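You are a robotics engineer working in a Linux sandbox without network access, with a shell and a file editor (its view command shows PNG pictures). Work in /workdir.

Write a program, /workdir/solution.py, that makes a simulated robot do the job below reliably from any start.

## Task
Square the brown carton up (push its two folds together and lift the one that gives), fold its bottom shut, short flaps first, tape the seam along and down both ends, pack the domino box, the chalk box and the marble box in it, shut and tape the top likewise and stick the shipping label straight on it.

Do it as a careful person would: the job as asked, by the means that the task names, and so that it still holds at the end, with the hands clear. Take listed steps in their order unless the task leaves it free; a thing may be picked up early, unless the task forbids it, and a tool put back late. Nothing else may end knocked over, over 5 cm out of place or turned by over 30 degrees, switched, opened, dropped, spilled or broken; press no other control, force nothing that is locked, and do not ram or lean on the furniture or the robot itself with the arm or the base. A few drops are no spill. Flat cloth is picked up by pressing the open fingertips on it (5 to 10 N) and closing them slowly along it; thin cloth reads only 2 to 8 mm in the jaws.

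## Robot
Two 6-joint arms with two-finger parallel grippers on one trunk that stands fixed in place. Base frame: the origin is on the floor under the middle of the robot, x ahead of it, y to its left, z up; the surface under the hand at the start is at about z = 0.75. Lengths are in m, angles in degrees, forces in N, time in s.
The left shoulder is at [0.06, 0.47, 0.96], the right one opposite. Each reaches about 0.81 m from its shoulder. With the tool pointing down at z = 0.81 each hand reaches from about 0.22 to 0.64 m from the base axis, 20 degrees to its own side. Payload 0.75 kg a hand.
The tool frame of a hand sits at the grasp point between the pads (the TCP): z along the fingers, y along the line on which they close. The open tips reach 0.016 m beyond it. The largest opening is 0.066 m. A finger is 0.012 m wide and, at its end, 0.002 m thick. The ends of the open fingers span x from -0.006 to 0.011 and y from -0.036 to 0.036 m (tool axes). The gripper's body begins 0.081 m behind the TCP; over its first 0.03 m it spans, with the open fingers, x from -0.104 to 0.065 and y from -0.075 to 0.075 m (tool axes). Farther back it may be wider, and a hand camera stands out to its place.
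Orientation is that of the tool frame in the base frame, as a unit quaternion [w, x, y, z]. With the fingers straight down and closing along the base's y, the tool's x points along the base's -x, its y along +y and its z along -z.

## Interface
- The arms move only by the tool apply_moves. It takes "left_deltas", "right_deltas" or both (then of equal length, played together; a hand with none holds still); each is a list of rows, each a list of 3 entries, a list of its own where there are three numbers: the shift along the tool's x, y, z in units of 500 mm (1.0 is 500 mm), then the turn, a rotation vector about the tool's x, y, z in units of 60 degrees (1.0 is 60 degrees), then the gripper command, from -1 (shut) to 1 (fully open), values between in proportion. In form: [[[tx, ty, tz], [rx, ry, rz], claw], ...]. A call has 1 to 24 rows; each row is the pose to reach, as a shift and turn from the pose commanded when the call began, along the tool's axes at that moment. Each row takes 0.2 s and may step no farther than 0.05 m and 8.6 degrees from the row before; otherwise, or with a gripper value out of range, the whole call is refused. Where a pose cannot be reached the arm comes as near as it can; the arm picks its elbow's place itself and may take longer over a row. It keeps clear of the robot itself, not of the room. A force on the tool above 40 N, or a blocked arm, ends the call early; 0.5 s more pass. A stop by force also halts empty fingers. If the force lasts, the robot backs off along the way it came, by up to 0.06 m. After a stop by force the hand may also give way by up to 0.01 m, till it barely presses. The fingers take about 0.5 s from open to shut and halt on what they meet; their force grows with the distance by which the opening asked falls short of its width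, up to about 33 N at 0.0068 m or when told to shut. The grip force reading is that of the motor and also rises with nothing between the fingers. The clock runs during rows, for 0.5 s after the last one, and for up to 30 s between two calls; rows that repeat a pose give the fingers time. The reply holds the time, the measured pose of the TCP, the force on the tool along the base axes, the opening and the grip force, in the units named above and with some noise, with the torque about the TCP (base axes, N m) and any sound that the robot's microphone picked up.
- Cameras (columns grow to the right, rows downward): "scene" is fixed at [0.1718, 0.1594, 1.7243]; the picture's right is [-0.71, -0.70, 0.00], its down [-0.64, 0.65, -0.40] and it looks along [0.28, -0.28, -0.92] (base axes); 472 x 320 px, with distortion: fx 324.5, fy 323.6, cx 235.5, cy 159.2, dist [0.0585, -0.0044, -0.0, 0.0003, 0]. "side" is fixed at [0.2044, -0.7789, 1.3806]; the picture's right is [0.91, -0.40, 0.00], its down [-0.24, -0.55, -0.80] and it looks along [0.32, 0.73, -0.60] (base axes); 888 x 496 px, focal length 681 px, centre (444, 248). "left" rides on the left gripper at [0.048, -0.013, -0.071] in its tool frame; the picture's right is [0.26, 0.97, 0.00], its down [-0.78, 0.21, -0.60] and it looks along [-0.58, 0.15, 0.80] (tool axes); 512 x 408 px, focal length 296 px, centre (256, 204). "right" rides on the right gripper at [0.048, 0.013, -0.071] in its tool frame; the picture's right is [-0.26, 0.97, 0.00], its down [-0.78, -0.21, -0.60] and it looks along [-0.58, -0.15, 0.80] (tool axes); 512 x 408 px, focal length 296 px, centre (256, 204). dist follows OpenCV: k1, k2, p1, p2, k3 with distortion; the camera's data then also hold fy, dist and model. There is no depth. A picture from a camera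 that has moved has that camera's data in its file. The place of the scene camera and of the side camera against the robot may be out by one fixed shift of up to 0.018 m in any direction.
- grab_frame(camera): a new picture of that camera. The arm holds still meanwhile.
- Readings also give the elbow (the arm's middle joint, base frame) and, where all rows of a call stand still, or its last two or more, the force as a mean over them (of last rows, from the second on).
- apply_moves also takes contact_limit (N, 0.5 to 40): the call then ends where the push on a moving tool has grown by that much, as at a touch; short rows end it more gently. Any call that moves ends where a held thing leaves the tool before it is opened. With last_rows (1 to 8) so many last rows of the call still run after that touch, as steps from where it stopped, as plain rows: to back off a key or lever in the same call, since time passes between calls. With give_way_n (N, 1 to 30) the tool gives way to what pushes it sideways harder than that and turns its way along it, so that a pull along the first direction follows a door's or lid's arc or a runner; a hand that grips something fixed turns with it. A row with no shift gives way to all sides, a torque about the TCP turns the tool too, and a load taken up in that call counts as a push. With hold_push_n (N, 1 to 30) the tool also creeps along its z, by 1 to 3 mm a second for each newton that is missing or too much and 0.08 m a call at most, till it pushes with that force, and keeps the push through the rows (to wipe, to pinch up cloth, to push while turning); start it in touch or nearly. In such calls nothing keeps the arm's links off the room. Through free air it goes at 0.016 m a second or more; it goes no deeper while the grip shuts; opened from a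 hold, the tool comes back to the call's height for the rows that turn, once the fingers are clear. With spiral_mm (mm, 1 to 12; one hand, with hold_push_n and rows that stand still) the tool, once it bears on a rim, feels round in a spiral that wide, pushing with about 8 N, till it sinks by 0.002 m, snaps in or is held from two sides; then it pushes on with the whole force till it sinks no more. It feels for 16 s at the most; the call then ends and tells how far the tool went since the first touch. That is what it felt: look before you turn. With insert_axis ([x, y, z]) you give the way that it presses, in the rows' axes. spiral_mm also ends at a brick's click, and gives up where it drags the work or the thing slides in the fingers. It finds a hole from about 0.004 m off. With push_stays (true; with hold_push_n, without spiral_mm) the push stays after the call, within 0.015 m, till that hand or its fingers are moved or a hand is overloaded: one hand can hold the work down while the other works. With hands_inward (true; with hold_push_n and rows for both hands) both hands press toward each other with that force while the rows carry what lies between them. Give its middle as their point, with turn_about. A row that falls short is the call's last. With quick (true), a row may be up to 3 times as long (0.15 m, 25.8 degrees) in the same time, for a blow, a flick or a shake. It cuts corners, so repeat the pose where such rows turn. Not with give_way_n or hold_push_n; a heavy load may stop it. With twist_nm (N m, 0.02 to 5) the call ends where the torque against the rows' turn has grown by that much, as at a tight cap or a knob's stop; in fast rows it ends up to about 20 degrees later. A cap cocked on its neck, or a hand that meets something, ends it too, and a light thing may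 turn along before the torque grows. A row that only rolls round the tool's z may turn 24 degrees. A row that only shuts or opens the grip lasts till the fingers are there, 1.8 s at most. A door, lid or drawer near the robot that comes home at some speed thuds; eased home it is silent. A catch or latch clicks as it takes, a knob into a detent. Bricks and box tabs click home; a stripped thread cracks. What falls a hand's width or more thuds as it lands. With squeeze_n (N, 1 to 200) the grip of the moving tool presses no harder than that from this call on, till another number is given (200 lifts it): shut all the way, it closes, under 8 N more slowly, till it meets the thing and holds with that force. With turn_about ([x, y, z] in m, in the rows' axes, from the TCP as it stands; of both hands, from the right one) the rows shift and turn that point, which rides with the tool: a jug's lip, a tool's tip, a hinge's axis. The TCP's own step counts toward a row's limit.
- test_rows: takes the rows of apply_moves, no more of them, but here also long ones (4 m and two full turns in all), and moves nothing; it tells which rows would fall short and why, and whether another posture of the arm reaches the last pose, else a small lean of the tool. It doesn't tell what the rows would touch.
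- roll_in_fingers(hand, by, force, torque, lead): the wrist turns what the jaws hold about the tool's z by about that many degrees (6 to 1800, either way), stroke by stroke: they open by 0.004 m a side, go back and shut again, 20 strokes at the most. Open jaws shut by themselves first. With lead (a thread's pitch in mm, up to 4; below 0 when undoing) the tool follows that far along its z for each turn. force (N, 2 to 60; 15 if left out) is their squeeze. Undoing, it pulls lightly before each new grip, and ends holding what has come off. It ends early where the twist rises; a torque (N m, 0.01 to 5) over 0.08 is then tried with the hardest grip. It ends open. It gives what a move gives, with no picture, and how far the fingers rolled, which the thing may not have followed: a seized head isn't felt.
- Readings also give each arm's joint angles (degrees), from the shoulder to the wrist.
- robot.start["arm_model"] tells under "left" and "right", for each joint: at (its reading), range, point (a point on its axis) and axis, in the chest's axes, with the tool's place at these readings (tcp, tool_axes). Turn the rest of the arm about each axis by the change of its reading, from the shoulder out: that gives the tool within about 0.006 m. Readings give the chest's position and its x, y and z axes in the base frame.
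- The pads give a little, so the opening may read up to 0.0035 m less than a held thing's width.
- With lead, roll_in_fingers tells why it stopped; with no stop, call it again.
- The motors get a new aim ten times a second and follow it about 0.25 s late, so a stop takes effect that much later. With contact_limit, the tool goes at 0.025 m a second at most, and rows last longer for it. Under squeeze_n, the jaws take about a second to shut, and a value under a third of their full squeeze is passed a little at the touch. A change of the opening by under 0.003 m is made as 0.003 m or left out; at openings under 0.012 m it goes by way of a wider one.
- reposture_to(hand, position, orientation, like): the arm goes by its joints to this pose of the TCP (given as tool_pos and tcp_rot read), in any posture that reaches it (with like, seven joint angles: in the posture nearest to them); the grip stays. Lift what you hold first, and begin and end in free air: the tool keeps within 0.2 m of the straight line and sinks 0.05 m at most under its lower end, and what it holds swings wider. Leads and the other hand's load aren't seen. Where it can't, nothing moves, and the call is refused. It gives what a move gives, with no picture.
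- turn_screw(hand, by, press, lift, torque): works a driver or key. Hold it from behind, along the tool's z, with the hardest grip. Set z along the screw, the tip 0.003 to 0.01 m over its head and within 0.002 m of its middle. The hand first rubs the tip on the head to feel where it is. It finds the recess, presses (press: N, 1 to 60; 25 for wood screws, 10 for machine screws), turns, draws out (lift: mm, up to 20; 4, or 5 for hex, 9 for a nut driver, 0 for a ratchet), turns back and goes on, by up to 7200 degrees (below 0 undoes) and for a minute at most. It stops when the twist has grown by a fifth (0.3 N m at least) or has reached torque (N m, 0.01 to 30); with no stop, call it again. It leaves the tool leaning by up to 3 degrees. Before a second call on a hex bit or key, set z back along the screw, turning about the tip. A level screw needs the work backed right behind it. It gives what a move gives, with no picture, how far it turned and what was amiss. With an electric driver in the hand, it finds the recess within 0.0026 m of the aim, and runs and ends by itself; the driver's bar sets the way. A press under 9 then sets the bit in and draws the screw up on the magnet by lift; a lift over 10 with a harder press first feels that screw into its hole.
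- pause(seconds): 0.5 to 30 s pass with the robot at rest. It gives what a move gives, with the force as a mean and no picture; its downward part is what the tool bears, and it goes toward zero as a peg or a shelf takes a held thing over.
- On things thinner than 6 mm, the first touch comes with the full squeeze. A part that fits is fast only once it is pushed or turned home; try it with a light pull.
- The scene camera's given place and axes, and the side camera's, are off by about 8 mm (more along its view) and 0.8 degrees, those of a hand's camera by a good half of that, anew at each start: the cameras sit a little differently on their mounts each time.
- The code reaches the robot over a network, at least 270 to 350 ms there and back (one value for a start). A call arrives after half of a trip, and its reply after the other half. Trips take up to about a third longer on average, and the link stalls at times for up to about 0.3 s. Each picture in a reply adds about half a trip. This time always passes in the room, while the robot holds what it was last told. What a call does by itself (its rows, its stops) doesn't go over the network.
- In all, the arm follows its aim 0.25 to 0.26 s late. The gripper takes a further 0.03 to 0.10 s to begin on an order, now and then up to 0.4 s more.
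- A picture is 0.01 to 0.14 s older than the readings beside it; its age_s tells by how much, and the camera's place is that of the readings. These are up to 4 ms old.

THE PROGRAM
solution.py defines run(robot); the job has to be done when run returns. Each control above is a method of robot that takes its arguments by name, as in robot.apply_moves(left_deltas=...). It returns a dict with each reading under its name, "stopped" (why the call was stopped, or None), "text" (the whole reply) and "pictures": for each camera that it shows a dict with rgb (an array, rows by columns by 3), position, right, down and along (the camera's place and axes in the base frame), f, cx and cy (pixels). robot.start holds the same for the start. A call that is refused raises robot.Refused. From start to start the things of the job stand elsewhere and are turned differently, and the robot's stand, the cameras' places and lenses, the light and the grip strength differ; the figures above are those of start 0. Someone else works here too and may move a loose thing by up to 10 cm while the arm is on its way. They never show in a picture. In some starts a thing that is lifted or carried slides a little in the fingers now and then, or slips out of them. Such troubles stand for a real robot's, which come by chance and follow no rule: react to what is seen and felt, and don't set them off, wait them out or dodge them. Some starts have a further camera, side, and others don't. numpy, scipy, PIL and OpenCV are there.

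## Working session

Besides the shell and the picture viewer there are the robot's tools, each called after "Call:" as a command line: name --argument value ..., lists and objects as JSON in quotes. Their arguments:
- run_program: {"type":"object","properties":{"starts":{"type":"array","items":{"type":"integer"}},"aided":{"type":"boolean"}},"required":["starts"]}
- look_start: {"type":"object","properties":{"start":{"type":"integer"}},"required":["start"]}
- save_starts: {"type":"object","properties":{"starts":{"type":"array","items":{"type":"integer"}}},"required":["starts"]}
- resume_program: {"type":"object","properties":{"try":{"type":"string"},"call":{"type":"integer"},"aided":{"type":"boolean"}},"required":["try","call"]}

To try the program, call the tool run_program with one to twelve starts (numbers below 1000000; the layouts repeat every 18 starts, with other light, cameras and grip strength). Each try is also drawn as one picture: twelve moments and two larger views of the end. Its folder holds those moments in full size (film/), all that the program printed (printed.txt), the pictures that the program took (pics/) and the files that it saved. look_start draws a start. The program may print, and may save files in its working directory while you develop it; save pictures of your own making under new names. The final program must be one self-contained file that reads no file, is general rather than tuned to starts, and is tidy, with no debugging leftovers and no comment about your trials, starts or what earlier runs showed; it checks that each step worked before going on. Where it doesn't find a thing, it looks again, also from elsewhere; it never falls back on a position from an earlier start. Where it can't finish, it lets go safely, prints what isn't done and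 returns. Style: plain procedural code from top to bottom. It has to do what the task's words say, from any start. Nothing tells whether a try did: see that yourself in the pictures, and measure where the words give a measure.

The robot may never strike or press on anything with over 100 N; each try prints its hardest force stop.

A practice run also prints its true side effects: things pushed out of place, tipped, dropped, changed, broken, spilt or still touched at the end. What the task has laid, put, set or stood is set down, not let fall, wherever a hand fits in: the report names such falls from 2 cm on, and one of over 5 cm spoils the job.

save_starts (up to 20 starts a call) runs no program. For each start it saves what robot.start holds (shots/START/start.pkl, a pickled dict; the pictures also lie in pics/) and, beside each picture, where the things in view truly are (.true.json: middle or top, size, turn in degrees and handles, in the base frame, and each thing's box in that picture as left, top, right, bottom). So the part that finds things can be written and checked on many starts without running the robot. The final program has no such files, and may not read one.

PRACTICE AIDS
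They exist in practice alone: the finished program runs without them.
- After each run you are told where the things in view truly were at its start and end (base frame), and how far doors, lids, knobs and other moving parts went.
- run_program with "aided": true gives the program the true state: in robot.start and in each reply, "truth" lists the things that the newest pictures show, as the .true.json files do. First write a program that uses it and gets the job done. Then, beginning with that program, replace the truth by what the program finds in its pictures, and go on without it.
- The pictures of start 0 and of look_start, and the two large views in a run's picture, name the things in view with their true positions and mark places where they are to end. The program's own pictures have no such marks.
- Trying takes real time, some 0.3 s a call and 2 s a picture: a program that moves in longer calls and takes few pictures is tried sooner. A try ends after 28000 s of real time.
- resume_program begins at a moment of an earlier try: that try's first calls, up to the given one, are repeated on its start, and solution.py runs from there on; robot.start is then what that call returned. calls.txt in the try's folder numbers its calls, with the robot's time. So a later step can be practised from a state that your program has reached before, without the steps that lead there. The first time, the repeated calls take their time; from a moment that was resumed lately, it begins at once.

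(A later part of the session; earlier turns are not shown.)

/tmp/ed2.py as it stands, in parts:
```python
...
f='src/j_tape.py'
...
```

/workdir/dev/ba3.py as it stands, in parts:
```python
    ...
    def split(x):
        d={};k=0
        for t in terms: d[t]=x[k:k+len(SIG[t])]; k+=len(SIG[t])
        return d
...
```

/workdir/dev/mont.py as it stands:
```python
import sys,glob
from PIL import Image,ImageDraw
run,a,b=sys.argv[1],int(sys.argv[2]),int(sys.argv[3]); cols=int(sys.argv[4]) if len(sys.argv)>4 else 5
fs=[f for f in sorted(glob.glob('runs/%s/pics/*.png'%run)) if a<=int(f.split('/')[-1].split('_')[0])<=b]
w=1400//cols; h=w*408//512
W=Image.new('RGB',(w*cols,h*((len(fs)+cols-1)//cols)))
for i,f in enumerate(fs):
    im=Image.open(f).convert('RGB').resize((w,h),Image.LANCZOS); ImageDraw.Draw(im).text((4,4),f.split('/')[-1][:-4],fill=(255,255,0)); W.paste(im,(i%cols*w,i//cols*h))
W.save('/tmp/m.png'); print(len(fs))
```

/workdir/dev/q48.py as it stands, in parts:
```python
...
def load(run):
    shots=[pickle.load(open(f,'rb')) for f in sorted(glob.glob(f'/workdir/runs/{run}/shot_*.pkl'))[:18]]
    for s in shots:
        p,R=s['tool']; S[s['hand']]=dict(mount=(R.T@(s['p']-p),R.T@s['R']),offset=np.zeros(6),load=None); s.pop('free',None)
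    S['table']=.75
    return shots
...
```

View /tmp/m.png

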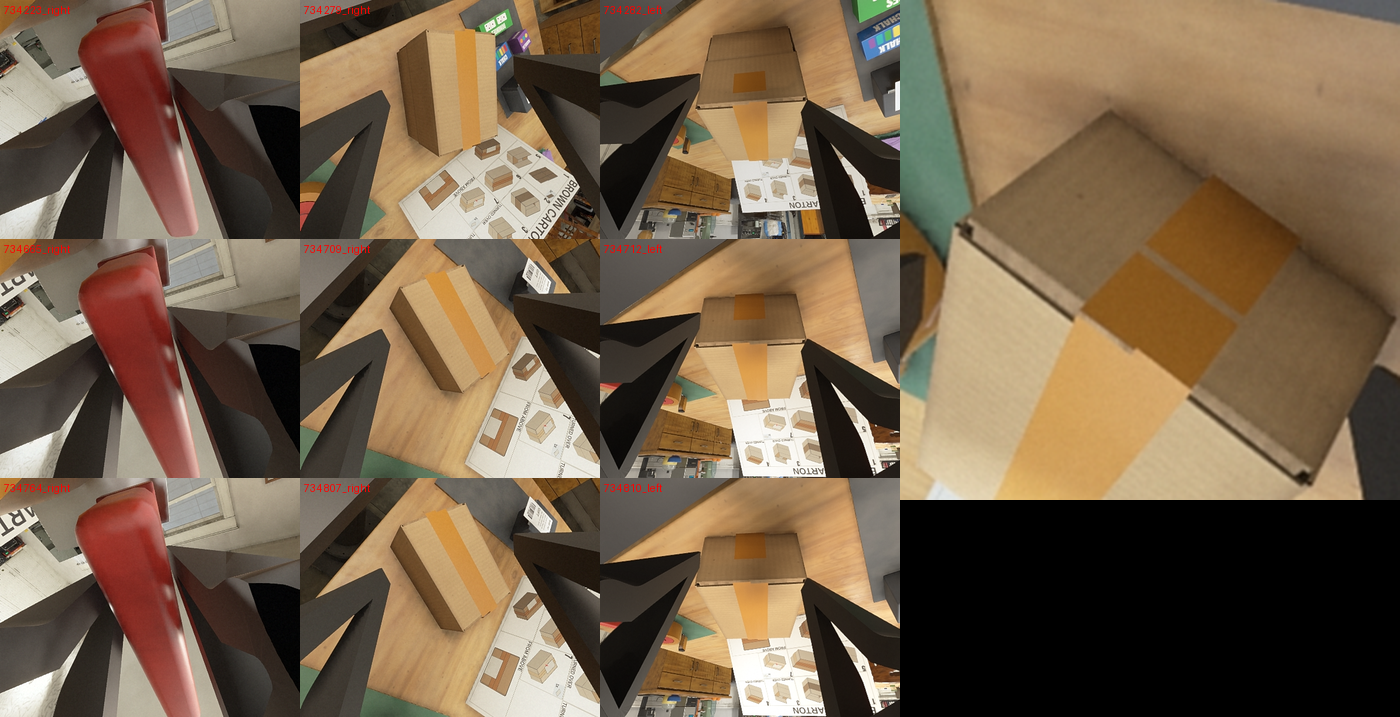

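```bash
cd /workdir && python - <<'E'
import glob,json
for r in sorted(glob.glob('runs/133_*')):
    L=[l.split() for l in open(r+'/calls.txt')]
    fs=sorted(glob.glob(r+'/pics/*_[lr]*.json'),key=lambda f:int(f.split('/')[-1].split('_')[0]))[2:]
    out=[]
    for i,(a,b) in enumerate(zip(L,L[1:])):
        if i and a[3]==b[3]=='reposture_to':
            n=sum(l[3]=='grab_frame' for l in L[:i]); out.append((a[0],a[1],fs[n-1].split('/')[-1][:-5],fs[n].split('/')[-1][:-5]))
    print(r[14:],len(fs),'pics; in-hand gun pics',sum(json.load(open(f))['along'][2]>0.3 and 'right' in f for f in fs),out)
E
grep -n "def set_box" -A26 src/k_pack.py | cut -d- -f2- | cut -c1-170; python dev/mont.py 133_start747 355 490 7; cp /tmp/m.png /tmp/m0.png; python dev/mont.py 133_start721 440 560 7
```

```text
604 98 pics; in-hand gun pics 4 [('391', '869.6', '432_left', '447_right')]
617 109 pics; in-hand gun pics 4 []
630 94 pics; in-hand gun pics 4 []
643 93 pics; in-hand gun pics 4 []
656 90 pics; in-hand gun pics 4 [('281', '636.5', '318_left', '329_left')]
669 90 pics; in-hand gun pics 4 [('320', '743.5', '363_right', '372_left')]
682 85 pics; in-hand gun pics 4 []
695 93 pics; in-hand gun pics 4 []
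708 91 pics; in-hand gun pics 4 []
721 92 pics; in-hand gun pics 4 [('465', '1035.6', '514_right', '525_right')]
734 134 pics; in-hand gun pics 10 []
747 90 pics; in-hand gun pics 4 [('355', '817.5', '394_left', '410_right'), ('391', '890.7', '433_left', '448_right')]
158:def set_box(hand, name, grasp, way):
    """Lower a held box along a way, let go of it and come back. False, with the box still held, if it does not get down."""
    move(**{hand: holding(way[0], grasp)}, step=0.02)
    for k, place in enumerate(way[1:]):
        move(**{hand: holding(place, grasp)}, step=0.008 + 0.1 * (place[2] - way[-1][2]), hold=1)
        if norm(pose(hand)[0] - holding(place, grasp)[0]) > 0.038 and gap(hand) > 0.001:
            break
    else:
        set_grip(hand, claw(ITEMS[name][1] + 0.011), hold=3)
        empty(hand)
        S['things'][name] = way[-1]
    for place in way[k::-1]:
        move(**{hand: holding(place, grasp, S[hand]['grip'])}, step=0.02)
    return idle(hand)


def hand_over(name):
    """Set a box down with the left hand where the right one can take it: on bare table, or else flat on the board."""
    boxes, ways = room(name, 'table'), []
    grid = product(np.arange(0.24, 0.49, 0.015), np.arange(-0.12, 0.09, 0.01), [S['table'] - 0.001], range(-90, 90, 15))
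    for place in np.random.default_rng(0).permutation(list(grid)):
        points = model_of(name)(place)[0][:, 0]
        bare, on_board = bare_round(points).min(), bare_round(0.6 * points + 0.4 * place[:3]).max() == 0 and on_table(place)
        if len(ways) < 50 and (bare > 0 or on_board) and clearance((points, 0), boxes) > 0.025:
            place[2] += BOARD * on_board
            cost = stowing_cost(name, place)
            ways += [(cost + 0.8 * ramp(bare, 0.012, 0), [place + OVER_FEEDER, place])] if cost < 2 else []
18
16
```

View /tmp/m0.png

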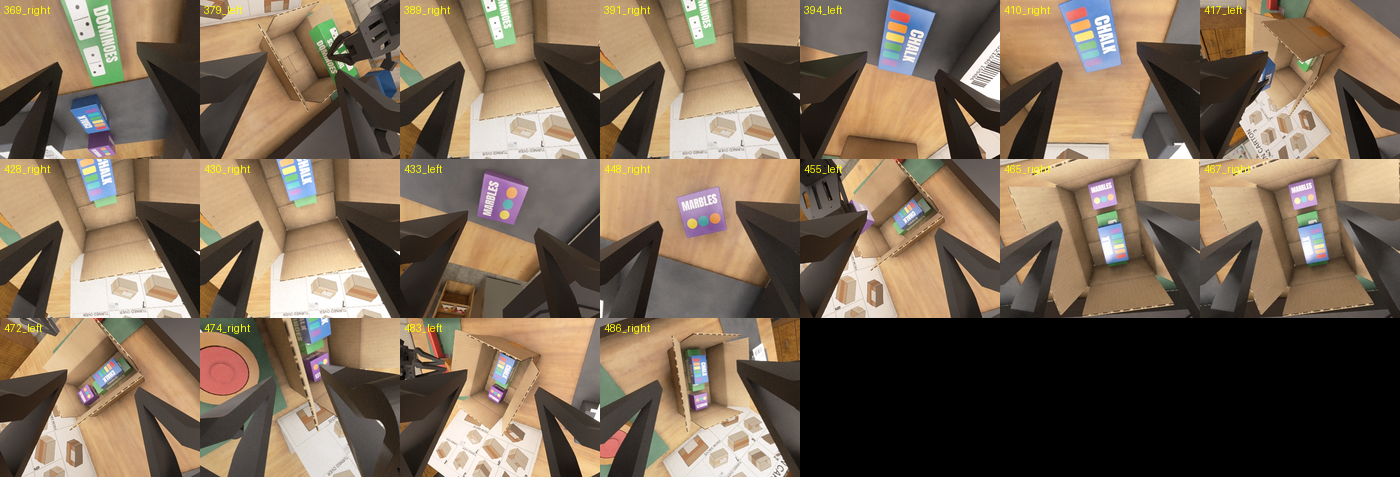

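View /tmp/m.png

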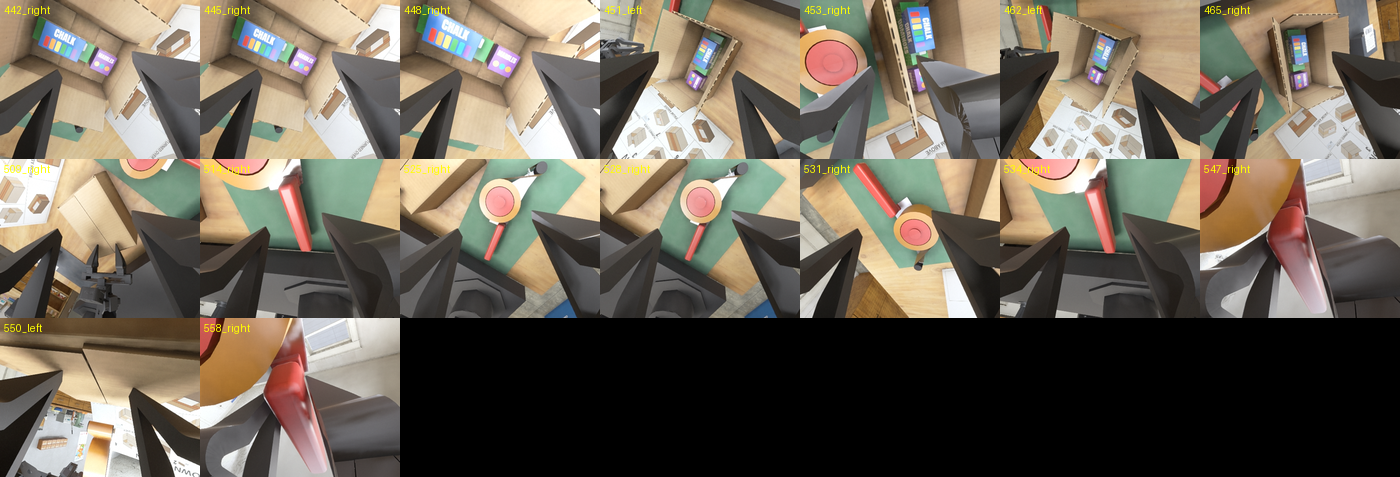

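```bash
cd /workdir && cmp solution.py dev/final_v4.py && echo same && python3 -c "import ast;t=ast.parse(open('solution.py').read());print('run' in [n.name for n in t.body if isinstance(n,ast.FunctionDef)])" && wc -l solution.py && grep -nE "open\(|truth|pickle|imwrite|\.save\(" solution.py | head
```

```text
same
True
2521 solution.py
```

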